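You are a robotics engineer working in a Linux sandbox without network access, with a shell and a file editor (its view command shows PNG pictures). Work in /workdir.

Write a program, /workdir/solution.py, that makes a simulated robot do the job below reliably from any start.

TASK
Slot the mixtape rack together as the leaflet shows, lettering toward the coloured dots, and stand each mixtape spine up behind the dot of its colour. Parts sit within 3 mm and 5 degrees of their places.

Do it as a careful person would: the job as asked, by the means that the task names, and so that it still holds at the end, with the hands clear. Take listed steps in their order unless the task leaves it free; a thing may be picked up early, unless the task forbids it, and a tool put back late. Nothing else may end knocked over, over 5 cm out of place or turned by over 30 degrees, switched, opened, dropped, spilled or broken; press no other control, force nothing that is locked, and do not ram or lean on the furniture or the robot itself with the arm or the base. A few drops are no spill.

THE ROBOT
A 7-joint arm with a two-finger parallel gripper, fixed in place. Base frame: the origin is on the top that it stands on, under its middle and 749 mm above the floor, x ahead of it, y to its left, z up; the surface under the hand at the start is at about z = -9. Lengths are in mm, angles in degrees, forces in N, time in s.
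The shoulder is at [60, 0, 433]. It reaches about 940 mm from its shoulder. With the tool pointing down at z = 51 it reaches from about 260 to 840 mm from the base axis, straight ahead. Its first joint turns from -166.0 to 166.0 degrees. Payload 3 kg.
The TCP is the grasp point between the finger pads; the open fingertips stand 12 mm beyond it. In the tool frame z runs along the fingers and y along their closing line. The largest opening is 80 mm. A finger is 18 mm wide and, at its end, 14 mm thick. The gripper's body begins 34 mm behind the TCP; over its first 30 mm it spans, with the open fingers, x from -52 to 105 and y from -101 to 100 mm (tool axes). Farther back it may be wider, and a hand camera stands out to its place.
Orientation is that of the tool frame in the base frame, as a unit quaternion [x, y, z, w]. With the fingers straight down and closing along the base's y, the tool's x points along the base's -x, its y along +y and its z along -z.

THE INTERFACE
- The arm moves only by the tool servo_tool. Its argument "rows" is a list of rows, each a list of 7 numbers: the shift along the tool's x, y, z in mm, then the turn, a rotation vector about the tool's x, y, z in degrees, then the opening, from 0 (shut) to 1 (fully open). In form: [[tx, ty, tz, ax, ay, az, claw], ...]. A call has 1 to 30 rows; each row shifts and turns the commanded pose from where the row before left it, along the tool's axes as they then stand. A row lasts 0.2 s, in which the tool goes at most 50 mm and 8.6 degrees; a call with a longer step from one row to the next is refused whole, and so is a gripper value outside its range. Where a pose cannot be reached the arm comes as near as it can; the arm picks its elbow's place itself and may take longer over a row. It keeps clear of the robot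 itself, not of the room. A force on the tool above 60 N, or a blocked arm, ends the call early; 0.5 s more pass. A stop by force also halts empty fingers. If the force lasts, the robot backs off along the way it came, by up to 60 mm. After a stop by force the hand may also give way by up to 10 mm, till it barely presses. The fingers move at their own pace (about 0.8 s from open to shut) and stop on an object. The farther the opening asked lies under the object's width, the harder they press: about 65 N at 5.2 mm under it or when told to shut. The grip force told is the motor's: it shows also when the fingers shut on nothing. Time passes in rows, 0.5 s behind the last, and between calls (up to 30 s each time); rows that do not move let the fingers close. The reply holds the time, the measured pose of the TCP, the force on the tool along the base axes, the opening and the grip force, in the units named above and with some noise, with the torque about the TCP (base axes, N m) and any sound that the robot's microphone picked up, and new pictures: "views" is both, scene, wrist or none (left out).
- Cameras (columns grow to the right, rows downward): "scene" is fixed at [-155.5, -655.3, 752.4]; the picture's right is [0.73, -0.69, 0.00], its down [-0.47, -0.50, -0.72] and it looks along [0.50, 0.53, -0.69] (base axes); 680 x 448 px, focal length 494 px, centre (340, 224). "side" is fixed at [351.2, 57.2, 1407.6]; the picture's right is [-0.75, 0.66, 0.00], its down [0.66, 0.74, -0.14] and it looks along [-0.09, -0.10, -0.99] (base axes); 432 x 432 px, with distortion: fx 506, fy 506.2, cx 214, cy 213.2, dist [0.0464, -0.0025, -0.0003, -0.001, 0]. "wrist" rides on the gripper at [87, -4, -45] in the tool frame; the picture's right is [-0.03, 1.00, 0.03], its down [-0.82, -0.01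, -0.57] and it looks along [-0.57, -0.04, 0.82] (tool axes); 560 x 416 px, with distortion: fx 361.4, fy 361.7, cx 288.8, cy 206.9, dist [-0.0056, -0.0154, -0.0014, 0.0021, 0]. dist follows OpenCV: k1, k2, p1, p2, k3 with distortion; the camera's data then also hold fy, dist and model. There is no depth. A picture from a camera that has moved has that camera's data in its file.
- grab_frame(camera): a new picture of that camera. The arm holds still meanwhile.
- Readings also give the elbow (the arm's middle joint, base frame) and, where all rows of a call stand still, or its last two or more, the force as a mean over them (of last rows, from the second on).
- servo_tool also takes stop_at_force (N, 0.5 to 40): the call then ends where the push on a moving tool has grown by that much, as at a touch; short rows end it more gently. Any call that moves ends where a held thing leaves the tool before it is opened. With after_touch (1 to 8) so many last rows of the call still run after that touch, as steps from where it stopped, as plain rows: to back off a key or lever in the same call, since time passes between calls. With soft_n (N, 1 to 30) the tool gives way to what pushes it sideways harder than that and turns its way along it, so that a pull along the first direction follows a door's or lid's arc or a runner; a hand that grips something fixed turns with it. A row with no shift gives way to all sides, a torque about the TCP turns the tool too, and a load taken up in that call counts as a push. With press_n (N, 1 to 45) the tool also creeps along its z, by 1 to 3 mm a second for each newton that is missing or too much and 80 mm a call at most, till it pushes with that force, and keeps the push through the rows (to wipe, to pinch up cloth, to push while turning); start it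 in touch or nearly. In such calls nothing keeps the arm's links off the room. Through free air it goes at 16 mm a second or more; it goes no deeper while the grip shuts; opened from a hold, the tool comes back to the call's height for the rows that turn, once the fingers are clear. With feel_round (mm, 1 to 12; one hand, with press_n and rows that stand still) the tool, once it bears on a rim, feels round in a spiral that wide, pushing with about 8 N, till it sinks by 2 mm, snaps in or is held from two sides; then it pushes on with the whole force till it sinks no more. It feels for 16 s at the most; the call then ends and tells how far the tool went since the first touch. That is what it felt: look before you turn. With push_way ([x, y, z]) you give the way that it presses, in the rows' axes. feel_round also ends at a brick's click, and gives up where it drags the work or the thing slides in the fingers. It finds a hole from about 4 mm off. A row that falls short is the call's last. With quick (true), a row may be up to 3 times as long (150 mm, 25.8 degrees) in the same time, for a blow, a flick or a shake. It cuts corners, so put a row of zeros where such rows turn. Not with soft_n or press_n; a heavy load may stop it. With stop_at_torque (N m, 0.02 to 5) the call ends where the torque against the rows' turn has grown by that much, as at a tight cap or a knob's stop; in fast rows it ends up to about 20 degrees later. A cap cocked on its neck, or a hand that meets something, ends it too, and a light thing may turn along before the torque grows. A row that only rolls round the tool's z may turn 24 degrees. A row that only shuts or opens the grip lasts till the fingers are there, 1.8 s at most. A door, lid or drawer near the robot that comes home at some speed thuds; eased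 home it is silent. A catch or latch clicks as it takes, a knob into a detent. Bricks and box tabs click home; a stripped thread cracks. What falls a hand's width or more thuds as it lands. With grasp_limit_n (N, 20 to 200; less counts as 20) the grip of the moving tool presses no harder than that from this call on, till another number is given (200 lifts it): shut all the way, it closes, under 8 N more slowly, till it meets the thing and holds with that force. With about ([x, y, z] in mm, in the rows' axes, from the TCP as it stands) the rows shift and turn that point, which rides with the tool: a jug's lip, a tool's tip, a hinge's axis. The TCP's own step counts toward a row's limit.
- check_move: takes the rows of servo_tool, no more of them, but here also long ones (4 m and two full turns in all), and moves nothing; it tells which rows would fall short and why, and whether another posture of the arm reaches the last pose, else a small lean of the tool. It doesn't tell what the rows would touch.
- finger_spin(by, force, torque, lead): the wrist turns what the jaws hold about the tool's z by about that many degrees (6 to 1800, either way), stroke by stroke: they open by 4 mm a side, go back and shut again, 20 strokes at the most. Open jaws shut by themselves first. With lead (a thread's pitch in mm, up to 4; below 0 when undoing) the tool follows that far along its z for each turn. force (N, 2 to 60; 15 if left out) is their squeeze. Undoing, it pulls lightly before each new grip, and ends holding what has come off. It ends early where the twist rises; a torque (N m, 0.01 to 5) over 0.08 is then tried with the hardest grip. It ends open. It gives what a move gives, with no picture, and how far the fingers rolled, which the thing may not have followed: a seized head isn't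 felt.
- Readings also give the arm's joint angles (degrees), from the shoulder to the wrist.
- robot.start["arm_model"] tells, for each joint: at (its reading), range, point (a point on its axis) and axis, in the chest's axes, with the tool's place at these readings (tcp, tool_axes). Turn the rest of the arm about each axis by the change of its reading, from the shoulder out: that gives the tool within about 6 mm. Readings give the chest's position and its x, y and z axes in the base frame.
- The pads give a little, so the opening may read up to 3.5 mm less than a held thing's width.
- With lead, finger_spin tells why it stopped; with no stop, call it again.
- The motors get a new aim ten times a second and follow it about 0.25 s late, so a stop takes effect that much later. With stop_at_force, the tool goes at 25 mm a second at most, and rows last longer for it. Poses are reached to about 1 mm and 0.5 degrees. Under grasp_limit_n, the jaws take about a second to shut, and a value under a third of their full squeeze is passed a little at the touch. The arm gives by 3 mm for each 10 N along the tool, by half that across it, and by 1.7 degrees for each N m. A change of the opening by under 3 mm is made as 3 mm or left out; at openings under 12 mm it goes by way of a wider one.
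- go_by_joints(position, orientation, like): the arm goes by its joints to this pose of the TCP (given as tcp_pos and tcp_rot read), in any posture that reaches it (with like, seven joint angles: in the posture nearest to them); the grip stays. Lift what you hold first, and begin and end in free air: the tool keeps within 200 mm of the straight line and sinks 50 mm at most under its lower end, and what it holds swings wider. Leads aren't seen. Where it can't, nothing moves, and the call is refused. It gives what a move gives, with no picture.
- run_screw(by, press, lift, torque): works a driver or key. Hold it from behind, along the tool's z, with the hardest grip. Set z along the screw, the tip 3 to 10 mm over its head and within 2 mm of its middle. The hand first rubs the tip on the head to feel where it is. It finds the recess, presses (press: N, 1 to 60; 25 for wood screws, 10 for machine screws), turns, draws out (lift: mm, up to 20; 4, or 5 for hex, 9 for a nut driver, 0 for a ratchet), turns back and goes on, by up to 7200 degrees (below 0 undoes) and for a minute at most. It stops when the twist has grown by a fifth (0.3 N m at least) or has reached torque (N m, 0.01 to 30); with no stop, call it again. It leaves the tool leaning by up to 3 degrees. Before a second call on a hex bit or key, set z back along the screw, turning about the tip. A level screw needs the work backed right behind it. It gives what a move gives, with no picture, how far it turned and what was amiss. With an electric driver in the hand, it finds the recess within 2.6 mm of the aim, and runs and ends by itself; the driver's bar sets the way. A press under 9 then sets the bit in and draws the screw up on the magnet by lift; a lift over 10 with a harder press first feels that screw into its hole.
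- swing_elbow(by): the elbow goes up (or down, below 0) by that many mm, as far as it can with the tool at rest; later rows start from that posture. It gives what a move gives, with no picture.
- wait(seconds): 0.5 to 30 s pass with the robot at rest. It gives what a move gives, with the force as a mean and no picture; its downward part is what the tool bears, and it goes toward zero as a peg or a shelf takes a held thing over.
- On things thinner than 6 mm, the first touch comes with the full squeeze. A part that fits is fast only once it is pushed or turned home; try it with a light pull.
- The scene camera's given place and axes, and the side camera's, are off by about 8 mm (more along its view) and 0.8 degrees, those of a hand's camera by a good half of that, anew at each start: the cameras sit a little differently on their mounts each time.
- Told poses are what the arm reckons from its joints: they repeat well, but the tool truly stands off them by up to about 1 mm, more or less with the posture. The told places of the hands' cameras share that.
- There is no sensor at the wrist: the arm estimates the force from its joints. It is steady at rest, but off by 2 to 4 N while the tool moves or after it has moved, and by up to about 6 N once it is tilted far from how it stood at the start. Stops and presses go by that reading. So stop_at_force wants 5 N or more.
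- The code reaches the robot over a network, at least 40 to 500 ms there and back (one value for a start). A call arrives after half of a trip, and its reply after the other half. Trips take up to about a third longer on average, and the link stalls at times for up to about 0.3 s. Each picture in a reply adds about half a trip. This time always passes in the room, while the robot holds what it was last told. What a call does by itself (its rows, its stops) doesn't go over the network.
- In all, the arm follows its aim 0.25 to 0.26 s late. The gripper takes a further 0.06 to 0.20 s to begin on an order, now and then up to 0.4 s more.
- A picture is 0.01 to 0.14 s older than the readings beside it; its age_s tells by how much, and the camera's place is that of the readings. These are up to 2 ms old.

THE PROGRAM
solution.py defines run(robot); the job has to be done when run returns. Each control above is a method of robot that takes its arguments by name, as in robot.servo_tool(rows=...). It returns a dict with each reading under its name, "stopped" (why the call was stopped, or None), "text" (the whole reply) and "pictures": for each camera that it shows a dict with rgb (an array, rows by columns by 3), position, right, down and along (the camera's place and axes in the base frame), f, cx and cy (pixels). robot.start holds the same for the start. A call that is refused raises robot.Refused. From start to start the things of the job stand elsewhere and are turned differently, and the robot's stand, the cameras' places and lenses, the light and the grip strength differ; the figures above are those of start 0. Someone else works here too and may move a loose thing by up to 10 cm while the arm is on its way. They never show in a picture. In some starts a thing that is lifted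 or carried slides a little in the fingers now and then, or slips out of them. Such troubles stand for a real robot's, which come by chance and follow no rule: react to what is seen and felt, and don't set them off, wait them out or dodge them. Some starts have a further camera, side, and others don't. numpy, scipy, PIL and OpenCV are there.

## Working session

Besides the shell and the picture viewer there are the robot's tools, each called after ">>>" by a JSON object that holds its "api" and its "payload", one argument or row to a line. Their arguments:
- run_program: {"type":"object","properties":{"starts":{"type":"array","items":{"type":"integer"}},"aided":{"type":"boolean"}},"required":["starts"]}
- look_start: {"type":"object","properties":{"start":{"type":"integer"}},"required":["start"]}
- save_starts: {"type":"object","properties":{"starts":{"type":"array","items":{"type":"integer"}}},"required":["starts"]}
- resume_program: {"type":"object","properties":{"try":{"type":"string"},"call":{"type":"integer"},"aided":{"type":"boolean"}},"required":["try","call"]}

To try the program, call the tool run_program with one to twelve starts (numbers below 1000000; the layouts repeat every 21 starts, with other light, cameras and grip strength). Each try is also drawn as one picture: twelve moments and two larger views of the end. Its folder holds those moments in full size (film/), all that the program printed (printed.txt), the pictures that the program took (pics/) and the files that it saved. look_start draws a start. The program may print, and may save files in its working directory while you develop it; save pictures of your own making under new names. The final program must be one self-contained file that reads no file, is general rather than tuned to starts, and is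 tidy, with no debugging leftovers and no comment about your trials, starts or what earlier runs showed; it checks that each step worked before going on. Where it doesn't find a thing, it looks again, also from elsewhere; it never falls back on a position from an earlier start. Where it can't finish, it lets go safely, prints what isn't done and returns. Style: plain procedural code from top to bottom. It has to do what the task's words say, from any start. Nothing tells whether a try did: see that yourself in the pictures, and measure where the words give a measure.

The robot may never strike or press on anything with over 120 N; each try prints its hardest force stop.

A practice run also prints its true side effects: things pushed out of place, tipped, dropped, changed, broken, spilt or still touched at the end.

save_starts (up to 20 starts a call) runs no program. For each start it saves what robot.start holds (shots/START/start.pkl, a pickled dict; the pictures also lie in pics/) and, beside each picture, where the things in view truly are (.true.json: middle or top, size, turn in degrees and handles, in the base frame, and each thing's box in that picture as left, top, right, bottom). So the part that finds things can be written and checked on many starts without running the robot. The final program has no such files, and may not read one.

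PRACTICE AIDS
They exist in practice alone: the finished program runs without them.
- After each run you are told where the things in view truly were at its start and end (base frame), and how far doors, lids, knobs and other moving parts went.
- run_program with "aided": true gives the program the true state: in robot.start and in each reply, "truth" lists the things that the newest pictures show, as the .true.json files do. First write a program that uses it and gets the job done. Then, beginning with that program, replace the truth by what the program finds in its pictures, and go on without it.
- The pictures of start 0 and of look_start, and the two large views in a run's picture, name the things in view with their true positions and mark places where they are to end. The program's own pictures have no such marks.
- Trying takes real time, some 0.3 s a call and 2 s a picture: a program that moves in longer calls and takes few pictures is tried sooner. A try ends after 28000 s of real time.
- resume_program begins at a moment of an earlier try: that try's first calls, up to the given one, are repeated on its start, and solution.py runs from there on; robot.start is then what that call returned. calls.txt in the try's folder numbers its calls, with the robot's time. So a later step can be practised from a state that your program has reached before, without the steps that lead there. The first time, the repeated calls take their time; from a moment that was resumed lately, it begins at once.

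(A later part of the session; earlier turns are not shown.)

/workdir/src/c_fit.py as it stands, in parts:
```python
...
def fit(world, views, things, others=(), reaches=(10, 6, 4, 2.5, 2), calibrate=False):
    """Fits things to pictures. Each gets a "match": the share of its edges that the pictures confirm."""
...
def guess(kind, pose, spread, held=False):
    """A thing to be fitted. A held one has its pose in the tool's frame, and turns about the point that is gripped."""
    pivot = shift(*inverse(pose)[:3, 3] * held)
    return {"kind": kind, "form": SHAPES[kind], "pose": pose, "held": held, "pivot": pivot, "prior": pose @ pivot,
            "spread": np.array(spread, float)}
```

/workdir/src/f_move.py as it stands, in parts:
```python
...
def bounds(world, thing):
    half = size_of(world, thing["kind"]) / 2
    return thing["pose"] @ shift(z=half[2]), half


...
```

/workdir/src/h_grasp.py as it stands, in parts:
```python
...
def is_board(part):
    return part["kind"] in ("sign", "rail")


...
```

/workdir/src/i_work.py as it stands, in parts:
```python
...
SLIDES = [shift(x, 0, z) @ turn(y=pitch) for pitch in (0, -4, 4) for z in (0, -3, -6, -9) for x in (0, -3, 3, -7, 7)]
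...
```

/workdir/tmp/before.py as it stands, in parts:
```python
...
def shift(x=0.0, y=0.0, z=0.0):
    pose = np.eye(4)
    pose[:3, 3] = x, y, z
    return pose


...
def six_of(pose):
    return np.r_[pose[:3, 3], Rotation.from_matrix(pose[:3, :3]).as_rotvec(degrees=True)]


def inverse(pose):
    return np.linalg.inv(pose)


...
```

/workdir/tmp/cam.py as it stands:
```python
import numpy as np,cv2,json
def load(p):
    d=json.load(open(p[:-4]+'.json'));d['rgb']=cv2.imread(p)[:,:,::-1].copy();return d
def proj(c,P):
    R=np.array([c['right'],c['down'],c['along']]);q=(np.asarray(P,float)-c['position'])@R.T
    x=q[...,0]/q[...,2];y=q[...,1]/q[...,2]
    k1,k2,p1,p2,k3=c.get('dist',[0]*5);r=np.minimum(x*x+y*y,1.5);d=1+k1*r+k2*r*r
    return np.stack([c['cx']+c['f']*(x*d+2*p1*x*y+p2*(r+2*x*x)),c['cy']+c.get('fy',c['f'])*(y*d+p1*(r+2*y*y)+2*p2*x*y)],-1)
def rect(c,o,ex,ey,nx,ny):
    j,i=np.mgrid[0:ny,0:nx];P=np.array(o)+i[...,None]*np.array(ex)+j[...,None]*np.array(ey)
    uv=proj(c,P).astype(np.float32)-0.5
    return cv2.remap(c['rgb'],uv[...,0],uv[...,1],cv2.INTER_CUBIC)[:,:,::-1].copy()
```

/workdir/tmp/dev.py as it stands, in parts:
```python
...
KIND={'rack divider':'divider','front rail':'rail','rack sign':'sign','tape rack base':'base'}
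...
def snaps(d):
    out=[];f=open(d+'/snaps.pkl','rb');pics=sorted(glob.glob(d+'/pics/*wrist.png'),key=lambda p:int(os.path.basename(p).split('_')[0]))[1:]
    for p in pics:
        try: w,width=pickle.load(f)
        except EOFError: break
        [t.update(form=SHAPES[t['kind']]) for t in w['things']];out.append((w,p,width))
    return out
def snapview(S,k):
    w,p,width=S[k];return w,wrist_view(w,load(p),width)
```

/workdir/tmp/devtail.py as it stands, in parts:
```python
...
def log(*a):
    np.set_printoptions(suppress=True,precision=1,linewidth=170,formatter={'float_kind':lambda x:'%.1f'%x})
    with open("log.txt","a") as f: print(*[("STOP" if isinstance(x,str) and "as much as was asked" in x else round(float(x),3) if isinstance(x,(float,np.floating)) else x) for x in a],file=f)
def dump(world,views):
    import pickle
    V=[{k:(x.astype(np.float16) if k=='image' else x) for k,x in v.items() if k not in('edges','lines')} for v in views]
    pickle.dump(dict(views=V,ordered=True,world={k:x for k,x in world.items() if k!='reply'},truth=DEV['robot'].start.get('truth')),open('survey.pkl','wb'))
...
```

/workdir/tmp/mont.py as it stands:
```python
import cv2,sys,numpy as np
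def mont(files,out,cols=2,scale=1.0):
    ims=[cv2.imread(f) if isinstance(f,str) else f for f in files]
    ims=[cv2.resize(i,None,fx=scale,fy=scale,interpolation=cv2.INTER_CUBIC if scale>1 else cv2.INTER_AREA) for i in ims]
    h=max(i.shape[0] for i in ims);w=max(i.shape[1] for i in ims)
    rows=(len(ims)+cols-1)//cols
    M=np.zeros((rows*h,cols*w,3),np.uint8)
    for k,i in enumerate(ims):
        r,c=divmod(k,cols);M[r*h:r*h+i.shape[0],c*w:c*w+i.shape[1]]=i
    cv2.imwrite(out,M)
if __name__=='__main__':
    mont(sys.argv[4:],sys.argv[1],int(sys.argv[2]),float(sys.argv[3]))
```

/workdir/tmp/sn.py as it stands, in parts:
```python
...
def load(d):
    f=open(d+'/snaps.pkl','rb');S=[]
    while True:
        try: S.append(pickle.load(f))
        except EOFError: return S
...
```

```bash
cd /workdir && cat tmp/ov.py; python3 tmp/ov.py 2 0.6 start122:57,58,59,60
```

```text
exec(open('tmp/dev.py').read())
ims=[]
for a in sys.argv[3:]:
    d,ks=a.split(':');S=snaps(sorted(glob.glob('runs/*'+d+'/snaps.pkl'))[-1][:-10])
    for k in ks.split(','):
        k=int(k);w,v=snapview(S,k-1 if k>0 else k);ims.append(draw(w,v,w['things']))
mont(ims,'tmp/m.png',int(sys.argv[1]),float(sys.argv[2])/2)
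```

View /workdir/tmp/m.png

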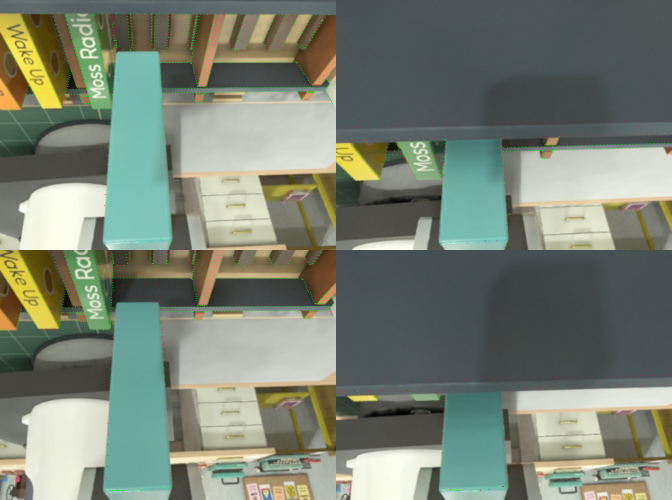

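```bash
cd /workdir && python3 tmp/ov.py 2 1.3 start122:57,58,59,60
```

```text
(no output)
```

View /workdir/tmp/m.png

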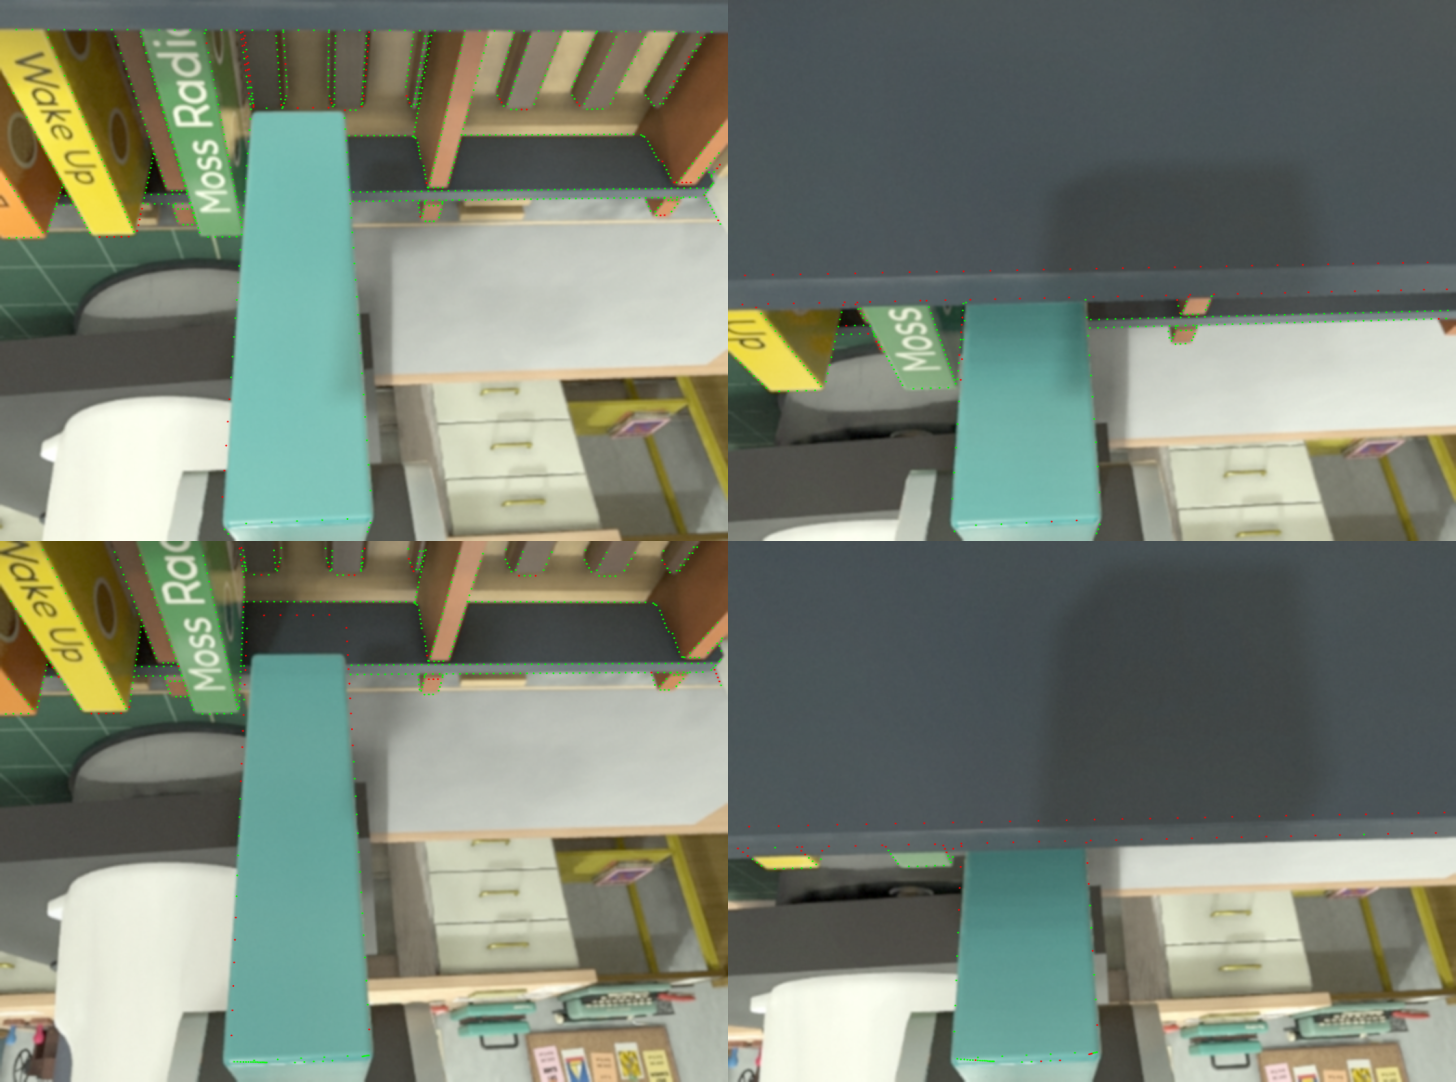

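```bash
cd /workdir && cat > tmp/hj.py <<'EOF'
import re,glob,numpy as np
n=0;M=[]
for f in sorted(glob.glob('runs/0[23]*/log.txt')):
    if int(f[5:8])<24: continue
    L=open(f).read().split('\n');snap=0
    for i,l in enumerate(L):
        if l.startswith(' snap'): snap=int(l.split()[1])
        m=re.match(r'  refit (\w+) held \[(.*)\] (\S+) (\S+)',l)
        if m:
            s=np.array(m[2].split(),float);n+=1;M.append((m[1],float(m[3]),float(m[4])))
            if np.linalg.norm(s[:3])>2.5 or np.linalg.norm(s[3:])>2.5:
                print(f[5:17],snap,m[1],s,m[3],m[4],L[i+1] if 'true' in L[i+1] else '')
print(n)
for k in('tape','divider','sign','rail'):
    a=np.array([x[1:] for x in M if x[0]==k]);print(k,len(a),np.percentile(a[:,0],[1,3,10,25,50]),np.percentile(a[:,1],[1,3,10,25,50,90]))
EOF
python3 tmp/hj.py | cut -c1-140
```

```text
024_start44/ 15 divider [ -0.7  -0.2 -13.2   0.9   0.7  -0.2] 0.91 45   true [0.8 -0.2 -1.9] 1 1.328
024_start44/ 31 sign [ 0.   0.5 -9.3  0.   3.7 -0.1] 0.98 22   true [5.0 -0.8 -0.2] 3 18.176
024_start50/ 79 tape [ 0.1 -0.3 -6.3 -0.4  0.1  0.1] 0.88 23   true [-1.5 0.8 0.2] 1 0.516
024_start60/ 36 rail [ 0.   0.2 -7.  -0.  -4.9 -0.2] 0.81 30   true [-1.5 -0.1 13.8] 0 -0.087
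026_start42/ 41 divider [-3.2  0.5 -8.5  0.   1.1 -0.1] 0.44 38   true [4.6 0.0 1.0] 1 -1.392
026_start42/ 60 divider [-6.7 -2.6 -5.8  0.  -3.5 -0.7] 0.62 64   true [11.6 3.5 6.4] 0 -3.392
026_start42/ 61 divider [-2.8  0.1  3.4  0.1 -6.  -0. ] 0.61 63   true [11.4 2.4 1.8] 3 4.608
026_start42/ 62 divider [ 4.2  0.1  2.5 -0.  -0.6  0.1] 0.63 64   true [6.9 3.3 -1.2] 10 19.608
026_start42/ 63 divider [ 1.1 -0.1  2.3 -0.1  1.8  0.1] 0.61 61   true [6.6 2.7 -3.6] 10 21.608
026_start42/ 69 divider [-0.   2.6 -0.2  0.1 -0.9 -0.2] 0.6 55   true [-5.0 -0.2 1.7] 0 -2.392
026_start42/ 70 divider [-3.1  1.3  1.6  0.1  1.  -0.1] 0.53 58   true [-5.4 0.4 1.3] 0 -2.392
026_start42/ 71 divider [-2.6  2.4 -0.3  0.2  0.3 -0.3] 0.59 59   true [-5.2 0.1 1.7] 1 -2.392
026_start42/ 72 divider [-2.2  0.8 -1.4 -0.1 -0.8 -0.1] 0.5 35   true [-5.2 -0.4 1.4] 1 -2.392
026_start43/ 13 divider [ 0.3  0.   1.3  0.  -7.1  0. ] 1.0 32   true [0.7 0.4 3.1] 8 21.774
026_start43/ 59 tape [ 0.6 -0.1 -0.2  0.  -2.7 -0. ] 0.97 15   true [-0.2 0.7 -0.8] 176 7.183
026_start43/ 96 tape [-7.6  0.   1.6  0.   2.  -0. ] 0.95 12   true [17.1 0.1 2.6] 0 1.183
026_start43/ 116 tape [ -0.5  -0.3 -12.6   0.2  -0.6   0.1] 0.92 21   true [0.4 1.1 0.6] 0 0.183
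026_start44/ 113 tape [-1.1  0.4 -6.8  0.5 -0.4 -0.1] 0.99 19   true [-0.2 -0.6 -0.4] 1 0.462
026_start48/ 102 tape [-0.4 -0.1 -8.3 -0.1 -0.3  0.1] 0.98 22   true [-0.3 -0.6 -0.3] 0 0.218
026_start51/ 50 tape [ 0.1 -0.  -6.1  0.   0.   0. ] 0.77 5   true [-0.5 -0.4 5.8] 1 0.258
026_start52/ 23 divider [ 0.5  0.4 -1.5  0.  -2.8 -0.2] 0.92 55   true [-2.9 0.5 1.8] 0 0.208
026_start62/ 33 sign [-0.  -0.4 -9.  -0.1  0.  -0. ] 0.93 32   true [-0.9 0.1 9.5] 0 0.94
026_start62/ 131 tape [-4.5  5.4  0.  -0.1  0.   0.2] 0.51 19   true [-1.0 -0.6 -0.0] 90 38.758
029_start54/ 20 divider [-1.   0.1 -8.2  0.   2.2 -0. ] 0.94 45   true [0.4 0.4 -2.0] 0 0.071
029_start54/ 65 tape [ 0.5 -0.1  0.1 -0.1 -0.1  4.1] 0.99 30   true [-0.3 -0.6 0.3] 90 37.672
029_start54/ 71 tape [ 0.5  0.2  0.4 -0.  -2.8 -0.1] 0.94 11   true [1.1 0.2 -1.0] 5 7.672
029_start70/ 50 divider [ 3.5  0.3 -1.9  0.   1.8  0. ] 0.98 31   true [0.7 -0.2 -1.0] 1 4.011
029_start70/ 64 sign [ 0.  -0.3 -3.4  0.  -0.2  0. ] 0.84 4   true [0.3 -0.4 -2.1] 0 -0.064
029_start70/ 113 tape [-1.   0.3 -4.3 -0.   0.   0. ] 0.93 19   true [0.4 -0.5 -0.2] 0 0.455
029_start74/ 28 divider [-0.1 -0.3 -5.5 -0.   0.4 -0. ] 1.0 33   true [0.0 1.1 0.1] 1 2.982
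030_start69/ 33 divider [ 4.1 -0.   0.1  0.7  0.4 -2.2] 0.21 32   true [3.8 -6.0 0.4] 88 93.915
031_start72/ 98 tape [-0.1 -0.  -7.7  0.  -0.7 -0. ] 0.75 5   true [-0.2 -0.6 6.7] 1 1.168
031_start72/ 144 tape [-0.3  0.3  1.3  0.  -4.1  0. ] 0.87 15   true [-2.5 -6.2 -0.8] 12 3.168
031_start78/ 84 tape [ 1.2 -0.  -4.5  0.   2.3  0. ] 0.85 6   true [0.4 -0.1 5.4] 0 0.807
031_start83/ 32 divider [-0.2  0.3  0.3  0.1 -0.  -3.1] 0.97 28   true [-0.1 -0.4 -0.7] 90 92.398
031_start86/ 118 tape [ 0.2 -0.2 -0.3  0.1  3.7 -0. ] 1.0 20   true [-0.4 0.3 0.0] 4 7.525
033_start91/ 72 tape [-0.1  0.1 -3.9  0.  -1.8 -0.1] 0.92 20   true [-1.1 -0.5 0.2] 2 3.479
033_start95/ 53 tape [-0.8 -0.3  0.   0.  -4.8  0. ] 1.0 16   true [-0.5 0.3 0.4] 5 8.328
033_start97/ 63 tape [ 0.5 -0.1 -5.2  0.   0.2  0. ] 0.89 19   true [0.5 -0.1 -1.0] 0 0.199
033_start97/ 88 tape [ 0.1  0.1 -3.   0.1  0.1  0.1] 0.88 18   true [0.4 0.2 -0.6] 0 1.199
033_start98/ 41 tape [ 0.5 -0.1 -5.5 -0.1  2.7  0. ] 0.97 19   true [0.1 -0.0 -0.9] 3 4.25
033_start98/ 59 tape [ -0.1  -0.1 -10.4   0.    0.    0. ] 0.91 18   true [0.7 0.1 -1.4] 1 1.25
033_start99/ 52 tape [ 0.   0.  -3.8 -0.  -4.1 -0. ] 0.86 16   true [-1.8 0.1 5.2] 1 1.782
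034_start101 169 tape [-6.5  0.   0.7  0.1  0.   0.3] 0.37 20   true [-0.6 -0.3 0.1] 90 38.512
034_start105 15 divider [ -0.4  -0.1 -10.3  -0.1   0.4   0.2] 0.97 47   true [-0.4 -0.5 -1.7] 0 0.807
034_start105 44 divider [-1.6 -0.2 -7.7 -0.   3.9  0.1] 0.89 49   true [1.2 -0.1 -4.1] 1 2.807
034_start105 45 divider [ 0.1  0.1 -2.6 -0.1 -1.5  0.1] 0.91 49   true [0.1 -0.3 -1.9] 2 5.807
034_start105 193 tape [-7.5 -0.7 -0.   0.2 -0.   0.1] 0.96 5   true [-0.2 0.7 -0.3] 90 37.369
034_start105 206 tape [-0.9  0.1 -3.1  0.  -1.  -0. ] 0.93 6   true [-0.1 -0.8 2.5] 0 0.369
034_start105 254 tape [-3.   4.   0.3  0.1 -0.5  0.2] 0.74 15   true [2.8 -4.1 -0.3] 91 38.369
034_start106 54 sign [ 0.   0.6 -6.3  0.5 -4.1  0.4] 0.77 25   true [-2.4 -2.0 -10.3] 1 0.451
034_start106 88 tape [-0.   0.   1.7  0.8  2.4 -0.1] 0.94 9   true [1.6 -0.4 -0.1] 3 5.115
034_start107 201 tape [-1.2  0.2 -1.7 -6.6 -1.2  0. ] 0.99 17   true [1.0 0.4 -5.3] 7 2.479
034_start109 32 divider [ 1.7  8.6  0.5  0.2  0.1 -0.4] 0.5 21   true [0.8 -4.2 -0.4] 90 94.278
034_start112 66 rail [-0.  -0.3  0.2 -0.1 -4.  -0.2] 0.93 17   true [0.7 -0.1 -1.0] 0 0.811
034_start112 80 tape [-3.6 -0.1 -0.1  0.4  2.3  0.1] 0.99 17   true [3.6 -0.0 3.2] 3 5.522
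035_start104 59 sign [-0.  -0.2 -0.1 -0.1  3.9 -0.1] 0.9 33   true [2.4 0.2 -0.3] 0 -0.155
035_start105 95 tape [-6.7 -0.   3.  -0.   1.  -0.1] 1.0 12   true [-1.9 -0.4 -0.4] 0 0.379
035_start105 138 tape [-1.2  0.1 -0.4 -0.  -4.  -0. ] 0.86 6   true [-0.2 -0.0 -1.1] 0 0.379
035_start107 55 tape [-1.1 -0.2 -0.6  0.6  9.7 -0. ] 0.97 15   true [1.7 0.8 1.6] 11 19.471
035_start108 41 divider [-3.6  0.   3.2 -0.8 -2.1 -0.1] 0.98 20   true [3.3 1.2 0.1] 1 4.145
035_start108 127 tape [ 2.6 -0.2 -7.3  0.   0.6 -0. ] 0.93 17   true [-0.1 -0.6 -1.0] 0 0.314
035_start108 209 tape [ 5.5  1.7 -0.2  0.   0.1  3.3] 0.99 29   true [-0.9 0.3 -0.5] 90 38.314
035_start108 215 tape [-7.4 -0.1  5.5 -0.  -2.3 -0. ] 0.67 12   true [32.1 0.6 2.5] 0 -0.686
035_start112 83 tape [ 3.4  0.1  1.1  0.3 -3.  -0.1] 0.92 17   true [-3.4 -0.9 2.5] 4 7.477
035_start113 311 tape [-6.6  0.4 -0.2  0.1  0.   0.6] 1.0 8   true [0.1 -0.8 0.6] 90 38.47
035_start113 317 tape [10.7  0.1  1.9 -0.   0.1 -0.1] 0.98 9   true [-29.2 -0.6 0.1] 0 0.47
035_start116 19 divider [ -1.6   0.5 -14.4   1.1   2.8  -0.1] 0.85 42   true [0.8 -0.4 -3.3] 2 -0.024
035_start116 20 divider [-0.3 -0.3 -2.6  0.4 -1.7  0.2] 0.94 43   true [0.3 0.2 -0.1] 3 6.976
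035_start116 102 tape [ 0.8 -1.7 -0.1 -0.1  0.   4.6] 0.28 11   true [-0.6 -0.4 -0.6] 90 37.267
035_start116 249 tape [ 4.   1.6 -0.4 -0.  -0.   0. ] 0.98 11   true [0.5 -1.6 0.4] 90 38.267
035_start116 255 tape [ 5.4 -0.2  1.8  0.2  0.6 -0. ] 0.94 22   true [0.8 -0.0 0.3] 0 0.267
035_start116 261 tape [  1.   -0.3 -12.2   0.1  -0.5  -0. ] 0.9 25   true [-1.1 -0.1 -1.7] 1 1.267
037_start120 41 tape [ 0.   0.1 -4.5  0.1  2.5 -0.1] 0.93 18 
037_start121 56 tape [-1.6 -1.1 -1.2 -0.  -2.6  0.1] 0.89 14 
037_start121 57 tape [  1.2   0.9 -10.5   0.    0.5  -0.1] 0.94 13 
037_start121 76 tape [-0.6  0.  -9.3  0.   0.2 -0. ] 1.0 19 
037_start122 58 tape [ 3.1  0.1 -9.2 -0.  10.3 -0. ] 0.82 12 
037_start122 59 tape [-2.8 -0.2 -0.2 -0.1 -0.1  0. ] 0.72 20 
037_start122 67 tape [-7.1 -0.6 -0.4 -0.1  0.1  0.1] 0.66 19 
037_start123 41 tape [-1.   0.  -2.8  0.   0.7 -0. ] 0.86 19 
037_start124 43 tape [-0.  -0.5 -5.3 -0.1  0.8  0.1] 0.94 20 
037_start125 53 tape [ 0.5  0.3 -2.8 -0.2 -0.3 -0. ] 0.92 17 
037_start125 66 tape [ 0.4 -0.1 -1.1 -0.1 -4.1  0.3] 0.88 23 
037_start125 78 tape [-0.8  0.2 -8.1  0.2 -0.6  0.1] 0.8 28 
037_start126 36 rail [ 0.  -0.2 -3.3 -0.1 -0.1  0. ] 0.96 15 
037_start129 29 sign [-0.   0.4 -6.   0.1  0.   0. ] 0.94 41 
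2693
tape 1522 [0.7421 0.8663 0.92   0.96   0.98  ] [ 6.  7. 10. 13. 17. 22.]
divider 858 [0.6057 0.85   0.9    0.93   0.96  ] [15.14 22.   28.   33.   37.   52.  ]
sign 154 [0.4548 0.5759 0.77   0.87   0.93  ] [ 2.53  3.    4.    5.   24.   32.7 ]
rail 159 [0.5906 0.64   0.8    0.89   0.94  ] [ 3.  3.  4.  5. 18. 21.]
```

```bash
cd /workdir && cat tmp/why.py; python3 tmp/why.py start122:80 2>&1 | tail -30
```

```text
import sys;B=sys.argv[1:];sys.argv=['x','tape']
exec(open('tmp/plan2.py').read())
def last_world(a):
    d,*k=a.split(':');S=snaps(sorted(glob.glob('runs/*'+d+'/snaps.pkl'))[-1][:-10]);w=S[int(k[0])-1 if k else -1][0]
    w.update(opening=44);w.setdefault('bad spots',[]);return w
if __name__=='__main__':
  for a in B:
    w=last_world(a);F=[t for t in w['things'] if t.get('fallen') and not t.get('job')]
    for part in F:
        kind=part['kind'];job=[j for j in mkjobs() if j['kind']==kind and not any(t.get('job') and t['job']['at']==j['at'] for t in parts_of(w,kind))][0]
        if os.environ.get('FAR'):
            for t,y in zip([t for t in parts_of(w,'divider') if t.get('job')],SLOTS[::-1]): t['job']=dict(job,at=(0,y));t['pose']=seats(w,t['job'])[0]
            job=dict(job,at=(0,SLOTS[0]))
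        print(a,kind,six_of(inverse(w['kit'])@bounds(w,part)[0])[:3].round(),round(tilt(part['pose'])),recover(w,part,job),flush=True)
start122:80 tape [  66. -206.   28.] 49 DRAG[-160.    3.] [3s span16 slant18 t17/3p1 tilt0 at [105. 286.]] t5/2p1 SEAT
```

```bash
cd /workdir && cat > tmp/hc.py <<'EOF'
exec(open('tmp/dev.py').read())
import re
part_no=int(sys.argv[1]);out=[]
D=[d for d in sorted(glob.glob('runs/0[23]*/snaps.pkl')) if int(d[5:8])>=26]
for d in D[part_no::2]:
    d=d[:-10]
    try: S=snaps(d)
    except Exception as e: print(d,e);continue
    L=open(d+'/log.txt').read().split('\n')
    for i,l in enumerate(L):
        if not(l.startswith(' snap') and ' held ' in L[i+1] and 'refit' in L[i+1]): continue
        k=int(l.split()[1])
        if k>len(S): continue
        m=re.match(r'  refit (\w+) held \[(.*)\] (\S+) (\S+)',L[i+1]);s=np.array(m[2].split(),float)
        if float(m[3])>0.88 and abs(s).max()<0.9: continue
        w,v=snapview(S,k-1);p=next((t for t in w['things'] if t['held']),None)
        if p is None or abs(p['pose'][1,1])<0.7 or p['move'].get('lean',0)>10: continue
        if is_board(p): spread,N=(0.01,0.5,0.6,0.15,0.4,0.15),[shift(y=0.8),shift(y=-0.8)]+SLIDES[::5]
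        else: spread,N=(1.5,0.5,1.5,0.2,1.5,0.2),SLIDES
        others=[t for t in w['things'] if t is not p];piv=guess(p['kind'],p['pose'],0,True)['pivot'];R=[]
        T=[t for t in w['truth'] if KIND.get(t['name'],'tape' if t['name'].endswith('mixtape') else None)==p['kind']]
        for n in [np.eye(4)]+N:
            t=guess(p['kind'],p['pose']@piv@n@inverse(piv),spread,True);fit(w,[dict(v)],[t],others,(12,8,5,3,2))
            P=w['tool']@bounds(w,t)[0];e=min([np.linalg.norm(P[:3,3]-x['centre']) for x in T]+[999])
            R.append((six_of(inverse(p['pose']@piv)@t['pose']@piv),t['match'],t['shown'],e))
            if len(R)==1 and (t['match']>0.87 or t['shown']<2) and np.linalg.norm(R[0][0])<1.5: break
        out.append((d[5:],k,p['kind'],R))
    pickle.dump(out,open(f'tmp/hc{part_no}.pkl','wb'))
print('done',len(out))
EOF
export OMP_NUM_THREADS=1 OPENBLAS_NUM_THREADS=1; (timeout 560 python3 tmp/hc.py 0 & timeout 560 python3 tmp/hc.py 1; wait) 2>&1 | tail
```

```text
done 146
done 204
```

```bash
cd /workdir && cat > tmp/ha.py <<'EOF'
import pickle,numpy as np
np.set_printoptions(suppress=True,precision=1,linewidth=200,formatter={'float_kind':lambda x:'%5.1f'%x})
D=pickle.load(open('tmp/hc0.pkl','rb'))+pickle.load(open('tmp/hc1.pkl','rb'))
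D=[d for d in sorted(D,key=lambda d:(d[2],d[0],d[1])) if len(d[3])>1 and d[0]!='026_start42']
def old(R):
    b=None
    for i,r in enumerate(R):
        if b is None or r[2]*(r[1]-.5)>R[b][2]*(R[b][1]-.5)+.04*R[b][2]+.7: b=i
        if r[2]<2 or (b==i and r[1]>.87): break
    return b
f=lambda r:'%s %.2f %2.0f e%4.1f'%(r[0][[0,2,4]],r[1],r[2],min(r[3],99))
if __name__=='__main__':
  print(len(D))
  for d,k,kind,R in D:
    b=old(R);t=int(np.argmin([r[3]-2*r[1] for r in R]))
    if b or 900>R[0][3]>3: print(d[:3],d[9:],k,kind[:4],f(R[0]),'| old',f(R[b]) if b else '-','| best',f(R[t]) if R[t][3]<R[b][3]-1 else '')
EOF
python3 tmp/ha.py
```

```text
192
026 43 12 divi [ -0.2  -1.1   1.5] 0.92 36 e 5.1 | old - | best [  0.1   1.6  -1.9] 1.00 35 e 1.6
026 43 13 divi [  0.3   1.3  -7.1] 1.00 32 e 3.2 | old - | best 
026 52 23 divi [  0.5  -1.5  -2.8] 0.92 55 e 3.4 | old - | best [ -0.3   0.1   0.8] 0.88 52 e 0.7
026 61 19 divi [  0.4   1.3  -0.7] 0.83 34 e 1.3 | old [ -0.0  -1.4  -1.4] 0.96 36 e 1.8 | best [ -1.1   0.5  -2.2] 0.62 37 e 0.2
030 66 45 divi [ -0.4   0.8   0.9] 0.80 50 e 1.9 | old [ -0.3  -0.4  -0.0] 0.85 51 e 0.9 | best 
030 69 26 divi [ -0.4   0.4   0.1] 0.81 30 e 2.0 | old [ -0.0  -0.6   0.5] 0.88 30 e 1.2 | best 
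031 84 25 divi [  0.1  -2.2  -1.4] 0.82 36 e 2.5 | old [ -0.5  -1.9   0.2] 0.88 37 e 2.6 | best [ -0.4   0.2   1.4] 0.93 34 e 1.2
031 86 12 divi [ -0.1   0.1   0.1] 0.84 47 e 1.2 | old [ -0.1  -1.9   1.4] 0.86 53 e 1.3 | best 
031 88 15 divi [  0.1   0.2  -0.9] 0.82 51 e 1.0 | old [ -0.0  -0.7  -1.1] 0.90 52 e 0.6 | best 
033 96 12 divi [  0.0  -0.1  -0.1] 0.79 46 e 0.6 | old [  0.2  -2.0  -1.9] 0.85 47 e 2.1 | best [  0.0  -0.1  -0.1] 0.79 46 e 0.6
034 105 15 divi [  0.0  -2.2   1.7] 0.65 47 e 9.6 | old [ -0.4 -10.3   0.4] 0.97 47 e 1.8 | best 
034 105 44 divi [  0.7  -2.8   5.9] 0.61 48 e 8.6 | old [ -1.6  -7.7   3.9] 0.89 49 e 4.2 | best [ -1.5 -11.8   1.5] 0.96 49 e 0.7
034 105 45 divi [  0.0  -2.8  -1.6] 0.85 49 e 1.8 | old [  0.1  -2.6  -1.5] 0.91 49 e 2.0 | best [  0.1  -4.5  -2.4] 0.87 49 e 0.6
035 104 43 divi [ -1.8   1.0  -0.7] 0.83 53 e19.9 | old - | best [  7.8  -3.7  -5.3] 0.83 52 e 9.4
035 112 40 divi [ -2.0  -0.9   1.2] 0.74 34 e 2.5 | old [ -1.8  -0.7  -0.1] 0.86 31 e 1.3 | best 
035 116 19 divi [ -0.9   0.7   1.6] 0.55 42 e18.6 | old [ -1.6 -14.4   2.8] 0.85 42 e 3.4 | best [ -1.6 -16.8   0.8] 0.88 43 e 1.3
036 117 12 divi [ -0.0  -0.1   0.1] 0.86 46 e 1.1 | old [  0.1  -2.2  -1.5] 0.93 46 e 2.4 | best [ -0.0  -0.1   0.1] 0.86 46 e 1.1
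036 117 18 divi [ -0.2  -2.5   2.2] 0.85 49 e 3.3 | old [  0.6  -1.7  -0.9] 0.99 48 e 1.7 | best [  0.4  -0.3  -1.3] 0.96 48 e 0.3
036 117 26 divi [  0.4  -1.0  -1.9] 0.86 48 e 2.7 | old [ -0.4  -1.2   0.3] 0.98 48 e 2.1 | best [ -0.1   0.2   0.8] 0.98 48 e 0.8
034 112 66 rail [  0.0   0.0  -0.2] 0.80 19 e 1.7 | old [ -0.0   0.2  -4.0] 0.93 17 e 1.2 | best 
037 126 36 rail [ -0.0  -0.2  -0.1] 0.84 15 e99.0 | old [  0.0  -3.3  -0.1] 0.96 15 e99.0 | best 
026 62 33 sign [  0.0   0.0  -0.0] 0.79  4 e 1.1 | old [ -0.0  -9.0   0.0] 0.93 32 e 9.6 | best [ -0.0   0.1  -0.0] 0.79  4 e 1.1
029 70 64 sign [ -0.0  -0.1  -0.0] 0.33  4 e 5.5 | old [  0.0  -3.4  -0.2] 0.84  4 e 2.1 | best [ -0.0  -5.6   0.1] 0.91  5 e 0.7
034 106 54 sign [ -0.0  -0.1  -0.1] 0.73 21 e17.7 | old [  0.0  -6.3  -4.1] 0.77 25 e10.7 | best [  0.0  -9.3  -4.1] 0.81 24 e 7.9
034 106 55 sign [ -0.0  -0.2  -0.1] 0.78 25 e10.9 | old [ -0.0   0.1   0.1] 0.94 25 e11.0 | best [ -0.0  -9.3   0.1] 0.75 24 e 2.7
035 104 59 sign [  0.0   0.1  -0.0] 0.84 33 e 0.7 | old [ -0.0  -0.1   3.9] 0.90 33 e 2.5 | best [  0.0  -0.0  -0.1] 0.86 33 e 0.7
037 129 29 sign [ -0.0   0.0   0.0] 0.77  4 e99.0 | old [ -0.0  -6.0   0.0] 0.94 41 e99.0 | best 
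026 43 96 tape [  0.0   1.7  -0.8] 0.82 13 e 8.2 | old [ -7.6   1.6   2.0] 0.95 12 e17.3 | best [  8.8   2.2   0.3] 0.97 19 e 0.2
026 43 116 tape [ -0.4  -8.2  -2.1] 0.71 20 e 3.9 | old [ -0.5 -12.6  -0.6] 0.92 21 e 1.3 | best 
026 44 113 tape [ -0.8  -6.8   0.0] 0.87 19 e 0.8 | old [ -1.1  -6.8  -0.4] 0.99 19 e 0.8 | best 
026 51 50 tape [  0.2  -0.0   0.1] 0.54  3 e 0.7 | old [  0.1  -6.1   0.0] 0.77  5 e 5.8 | best [ -0.2  -0.0  -0.2] 0.58  3 e 0.6
026 59 60 tape [  0.2  -0.6  -0.8] 0.29 12 e 1.5 | old [ -1.8   0.4  -0.8] 0.40 12 e 1.1 | best 
031 72 98 tape [ -0.0   0.0  -0.1] 0.63  3 e 1.3 | old [ -0.1  -7.7  -0.7] 0.75  5 e 6.7 | best [ -0.6  -0.2  -1.0] 0.63  3 e 1.0
031 72 144 tape [  0.1  -0.6  -0.4] 0.81  9 e 6.1 | old [ -0.3   1.3  -4.1] 0.87 15 e 6.8 | best 
031 78 84 tape [ -0.0  -0.0   0.2] 0.75  4 e 0.8 | old [  1.2  -4.5   2.3] 0.85  6 e 5.4 | best [  0.3   0.0   0.5] 0.75  4 e 0.7
031 85 68 tape [  0.8   1.2   0.7] 0.83 26 e 1.7 | old [  1.0   1.6   0.8] 0.90 26 e 2.1 | best [ -0.0  -0.5   0.2] 0.86 26 e 0.8
031 85 126 tape [  0.2   0.6  -0.1] 0.87 25 e 1.1 | old [ -1.1  -0.8  -1.2] 0.94 25 e 0.7 | best 
031 85 134 tape [ -0.3   0.2  -0.3] 0.87 25 e 0.5 | old [  1.0  -0.6   1.1] 0.95 25 e 1.0 | best 
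033 99 52 tape [  0.1   1.0   1.1] 0.83 11 e 0.6 | old [  0.0  -3.8  -4.1] 0.86 16 e 5.5 | best [  0.3   0.6   0.6] 0.84 10 e 0.2
034 105 206 tape [  0.2  -0.0  -0.1] 0.83  4 e 1.3 | old [ -0.9  -3.1  -1.0] 0.93  6 e 2.7 | best [ -0.7  -0.2  -0.8] 0.92  5 e 0.9
035 105 95 tape [  5.0   2.3  -1.2] 0.83 10 e14.7 | old [ -6.7   3.0   1.0] 1.00 12 e 1.9 | best 
035 105 138 tape [ -0.2  -0.0   0.0] 0.83  4 e 0.9 | old [ -1.2  -0.4  -4.0] 0.86  6 e 1.1 | best 
035 108 127 tape [  1.4  -4.6   0.1] 0.61 17 e 3.6 | old [  2.6  -7.3   0.6] 0.93 17 e 1.1 | best 
035 108 215 tape [ -3.9   3.4  -0.5] 0.50 12 e30.3 | old [ -7.4   5.5  -2.3] 0.67 12 e32.2 | best [  3.7   4.3  -5.5] 0.58 13 e19.7
035 113 317 tape [  1.8   2.1   0.1] 0.83 10 e20.3 | old [ 10.7   1.9   0.1] 0.98  9 e29.2 | best [ -6.9  -2.9   5.1] 0.65 11 e 9.5
035 116 73 tape [ -0.2  -0.4  -0.2] 0.86 23 e 2.0 | old [ -1.0  -1.1  -0.8] 0.93 23 e 1.2 | best 
035 116 219 tape [  0.7  -1.2   0.3] 0.77 26 e 2.2 | old [  1.4  -1.7   0.9] 0.86 26 e 2.8 | best [  0.4  -0.6   0.1] 0.75 25 e 1.6
035 116 255 tape [  3.1  -0.5  -0.5] 0.79 22 e 3.4 | old [  5.4   1.8   0.6] 0.94 22 e 0.9 | best 
035 116 261 tape [  0.6   0.1  -0.9] 0.66 23 e14.0 | old [  1.0 -12.2  -0.5] 0.90 25 e 2.0 | best [  0.2 -13.1  -1.1] 0.84 25 e 0.9
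037 121 56 tape [  1.1  -2.1  -0.0] 0.56 17 e99.0 | old [ -1.6  -1.2  -2.6] 0.89 14 e99.0 | best 
037 121 57 tape [  0.4  -2.3   0.1] 0.79 14 e99.0 | old [  1.2 -10.5   0.5] 0.94 13 e99.0 | best 
037 122 58 tape [ -0.1  -0.3   0.4] 0.81  7 e99.0 | old [  3.1  -9.2  10.3] 0.82 12 e99.0 | best 
037 122 63 tape [  0.1  -0.7   1.0] 0.62 20 e99.0 | old [ -0.1  -0.7   0.7] 0.71 20 e99.0 | best 
037 122 67 tape [ -1.0  -1.2   1.2] 0.60 14 e99.0 | old [ -7.1  -0.4   0.1] 0.66 19 e99.0 | best 
037 125 57 tape [  0.4   1.2  -0.1] 0.85 24 e99.0 | old [  1.2   0.1   0.4] 0.93 25 e99.0 | best 
037 125 66 tape [  0.2  -0.0  -0.5] 0.74 16 e99.0 | old [  0.4  -1.1  -4.1] 0.88 23 e99.0 | best 
037 125 78 tape [ -1.4  -1.9   2.0] 0.54 29 e99.0 | old [ -0.8  -8.1  -0.6] 0.80 28 e99.0 | best 
037 129 57 tape [ -0.1   0.6  -0.2] 0.84 11 e99.0 | old [ -0.4   1.3  -1.1] 1.00 11 e99.0 | best 
```

```bash
cd /workdir && for p in "026_start43 96" "035_start108 215" "035_start113 317" "035_start105 95" "035_start104 43"; do set -- $p; echo "== $p"; n=$(grep -n "^ snap $2 " runs/$1/log.txt | cut -d: -f1); sed -n "$((n-12)),$((n+14))p" runs/$1/log.txt | cut -c1-130; done
```

```text
== 026_start43 96
  set down [0.5 -0.7 0.8 0.1 0.2 -0.3] -0.901 STOP [-2.5, 0.8, -0.7]
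 snap 91 t 1018.2
 snap 92 t 1021.3
 snap 93 t 1028.5
 snap 94 t 1031.8
  refit tape  [1.1 2.2 -0.9 0.1 0.0 -0.0] 0.92 151
stand up 90.042 to [-105.0 286.4 0.0 0.0 0.0 -120.0]
take tape [-46.2 0.0 61.6 142.8 -0.0 109.6] -0.0 21 8 7.2
 snap 95 t 1039.7
  refit tape  [0.0 -0.6 -0.9 0.1 -0.1 -0.0] 1.0 28
  width 16.1 16.1 [-1.7, 1.1, -0.1]
  lifted [-0.9, 0.5, -1.9] 15.5 None
 snap 96 t 1066.1
  refit tape held [-7.6 0.0 1.6 0.0 2.0 -0.0] 0.95 12
  true [17.1 0.1 2.6] 0 1.183
  set down [-1.5 -0.1 0.7 0.2 0.0 -0.0] -1.607 STOP [-3.6, 0.5, 0.1]
 snap 97 t 1091.4
 snap 98 t 1092.7
 snap 99 t 1095.3
 snap 100 t 1096.5
  refit tape  [11.0 0.3 1.7 -1.4 0.3 0.2] 0.64 156
TROUBLE the mixtape for dot 6 it is not where it was [310.7 86.4 207.4 158.5 51.8 -26.8]
 snap 101 t 1105.4
 snap 102 t 1107.8
 snap 103 t 1111.6
 snap 104 t 1114.0
  refit base  [0.9 -1.8 0.6 -0.0 0.2 -0.2] 0.9 462
== 035_start108 215
  set down [-0.4 -0.4 0.3 -0.2 -0.2 0.0] -0.485 STOP [-0.7, -0.4, -2.4]
 snap 210 t 2334.1
 snap 211 t 2337.8
 snap 212 t 2344.9
 snap 213 t 2348.3
  refit tape  [0.5 -0.5 -0.1 0.1 -0.0 -0.1] 0.98 140
stand up 90.034 to [-0.0 -284.6 0.0 0.0 0.0 90.0]
take tape [-25.1 0.0 65.5 155.9 -0.0 90.0] 0.0 55 8 3.7
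 snap 214 t 2356.8
  refit tape  [-0.5 0.5 0.3 -0.0 0.1 0.0] 0.98 25
  width 16.6 16.6 [1.6, 0.1, 1.5]
  lifted [1.0, 0.3, -2.2] 16.6 None
 snap 215 t 2384.6
  refit tape held [-7.4 -0.1 5.5 -0.0 -2.3 -0.0] 0.67 12
  true [32.1 0.6 2.5] 0 -0.686
  set down [-3.0 0.1 0.7 -0.1 0.9 0.2] -2.892 STOP [3.3, 0.6, -2.9]
 snap 216 t 2412.4
 snap 217 t 2416.1
 snap 218 t 2423.2
 snap 219 t 2426.4
  refit tape  [0.1 0.3 -1.4 -0.1 -0.1 -0.1] 0.59 152
TROUBLE the mixtape for dot 8 it is not where it was [306.4 -414.2 207.6 -60.2 -159.9 -13.6]
 snap 220 t 2433.1
 snap 221 t 2436.5
  other posture [-39.1 1.4 -14.3 141.4 27.8 25.9 99.7] [-56.2 1.4 2.8 141.4 27.1 25.8 100.0]
 snap 222 t 2443.5
 snap 223 t 2446.9
== 035_start113 317
  set down [0.2 -0.3 0.3 -0.4 -0.1 0.0] 0.044 STOP [-3.1, -1.3, 2.0]
 snap 312 t 2723.7
 snap 313 t 2726.4
 snap 314 t 2733.2
 snap 315 t 2736.1
  refit tape  [-1.1 -1.8 -0.4 -0.4 0.0 -0.0] 0.93 156
stand up 90.041 to [0.0 -279.8 0.0 -0.0 -0.0 -90.0]
take tape [24.7 0.0 64.3 -0.0 -120.0 -0.0] -0.0 89 8 3.9
 snap 316 t 2744.3
  refit tape  [1.0 0.1 -0.7 0.1 -0.1 -0.0] 1.0 24
  width 16.3 16.3 [-2.2, -0.6, -1.6]
  lifted [-0.9, -0.4, -4.4] 16.3 None
 snap 317 t 2771.4
  refit tape held [10.7 0.1 1.9 -0.0 0.1 -0.1] 0.98 9
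  true [-29.2 -0.6 0.1] 0 0.47
  set down [-1.0 0.6 -1.0 0.1 0.4 -0.1] -0.386 STOP [-2.7, -0.2, -2.1]
 snap 318 t 2795.5
 snap 319 t 2798.6
 snap 320 t 2805.4
 snap 321 t 2808.3
  refit tape  [1.1 0.5 -1.1 -0.5 -0.2 0.2] 0.53 156
TROUBLE the mixtape for dot 5 it is not where it was [168.0 -487.6 214.9 -81.8 -154.1 -2.4]
 snap 322 t 2813.2
 snap 323 t 2816.3
 snap 324 t 2823.2
 snap 325 t 2826.0
  refit base  [0.4 0.2 -0.2 -0.0 -0.1 -0.0] 0.87 843
== 035_start105 95
 snap 91 t 957.7
 snap 92 t 959.2
 snap 93 t 962.7
  refit tape  [-1.0 0.2 -0.1 0.1 0.0 -0.1] 0.99 147
stand up 89.953 to [-103.1 281.2 0.0 -0.0 -0.0 90.0]
take tape [27.3 0.0 60.4 -0.0 -105.0 -0.0] -0.0 22 8 10.9
 snap 94 t 976.8
  refit tape  [0.4 -0.2 -0.1 -0.0 -0.0 -0.0] 0.99 39
  width 16.0 15.8 [-0.3, 0.9, 0.3]
  lifted [0.4, 0.5, -0.7] 16.0 None
  refused [1.5 3.4 3.3 159.5 -144.1 -25.4 41.5] [34.2 -11.3 26.7 150.4 -18.1 111.1 -17.0] it found no way there; nothing moved
  refused [1.5 3.4 3.3 159.5 -144.1 -25.4 41.5] [17.8 -4.0 15.0 154.9 -81.1 42.8 12.2] it found no way there; nothing moved
 snap 95 t 1005.0
  refit tape held [-6.7 -0.0 3.0 -0.0 1.0 -0.1] 1.0 12
  true [-1.9 -0.4 -0.4] 0 0.379
  set down [-0.9 -0.5 -0.6 -0.1 0.3 -0.0] -0.709 STOP [-1.4, 1.2, -0.2]
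 snap 96 t 1026.4
 snap 97 t 1031.2
  other posture [47.5 -0.6 -3.9 160.1 3.6 29.1 -170.1] [76.9 -0.7 -33.5 160.1 3.3 28.9 -170.0]
 snap 98 t 1033.3
 snap 99 t 1036.8
  refit tape  [-1.2 -0.1 -1.1 0.1 -0.0 0.1] 0.98 145
take tape [7.0 0.0 60.6 -179.3 0.0 15.7] -0.0 0 8 9.1
 snap 100 t 1045.0
  refit tape  [0.0 0.0 0.7 -0.1 0.3 0.1] 1.0 39
  width 15.6 15.8 [-0.1, 1.0, 0.1]
  lifted [-0.5, 1.0, -1.3] 15.6 None
== 035_start104 43
  set down [-0.7 -0.0 -0.3 0.2 0.1 -0.0] -0.636 STOP [0.0, 0.5, 0.5]
 snap 38 t 432.0
 snap 39 t 435.3
 snap 40 t 438.7
 snap 41 t 442.1
  refit divider  [0.7 0.1 1.2 0.2 -0.1 -0.1] 0.96 337
stand up 89.818 to [-105.8 240.4 0.0 -0.0 -0.0 -90.0]
take divider [-24.6 0.0 56.5 166.3 -0.0 68.9] 0.0 19 8 6.5
 snap 42 t 449.9
  refit divider  [0.5 0.2 -0.2 -0.0 -0.0 -0.1] 0.99 50
  width 7.6 7.7 [-1.8, -1.8, 0.8]
  lifted [-1.7, -1.0, -1.2] 7.6 None
 snap 43 t 478.1
  refit divider held [-1.8 0.5 1.0 -0.1 -0.7 0.0] 0.83 53
  true [19.8 -0.2 1.7] 1 2.346
  set down [-2.3 -0.3 2.0 -0.0 0.3 -0.1] -3.014 STOP [-1.0, -0.3, 2.2]
 snap 44 t 502.3
 snap 45 t 505.5
 snap 46 t 509.0
 snap 47 t 512.3
  refit divider  [-1.0 -0.5 -1.4 0.0 0.2 -0.1] 0.53 403
TROUBLE divider 4 it is not where it was [449.5 -525.4 220.2 166.7 -65.1 11.5]
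 snap 48 t 523.3
 snap 49 t 526.1
 snap 50 t 529.4
 snap 51 t 532.8
  refit base  [-0.0 0.0 0.2 0.1 0.1 -0.0] 0.93 507
```

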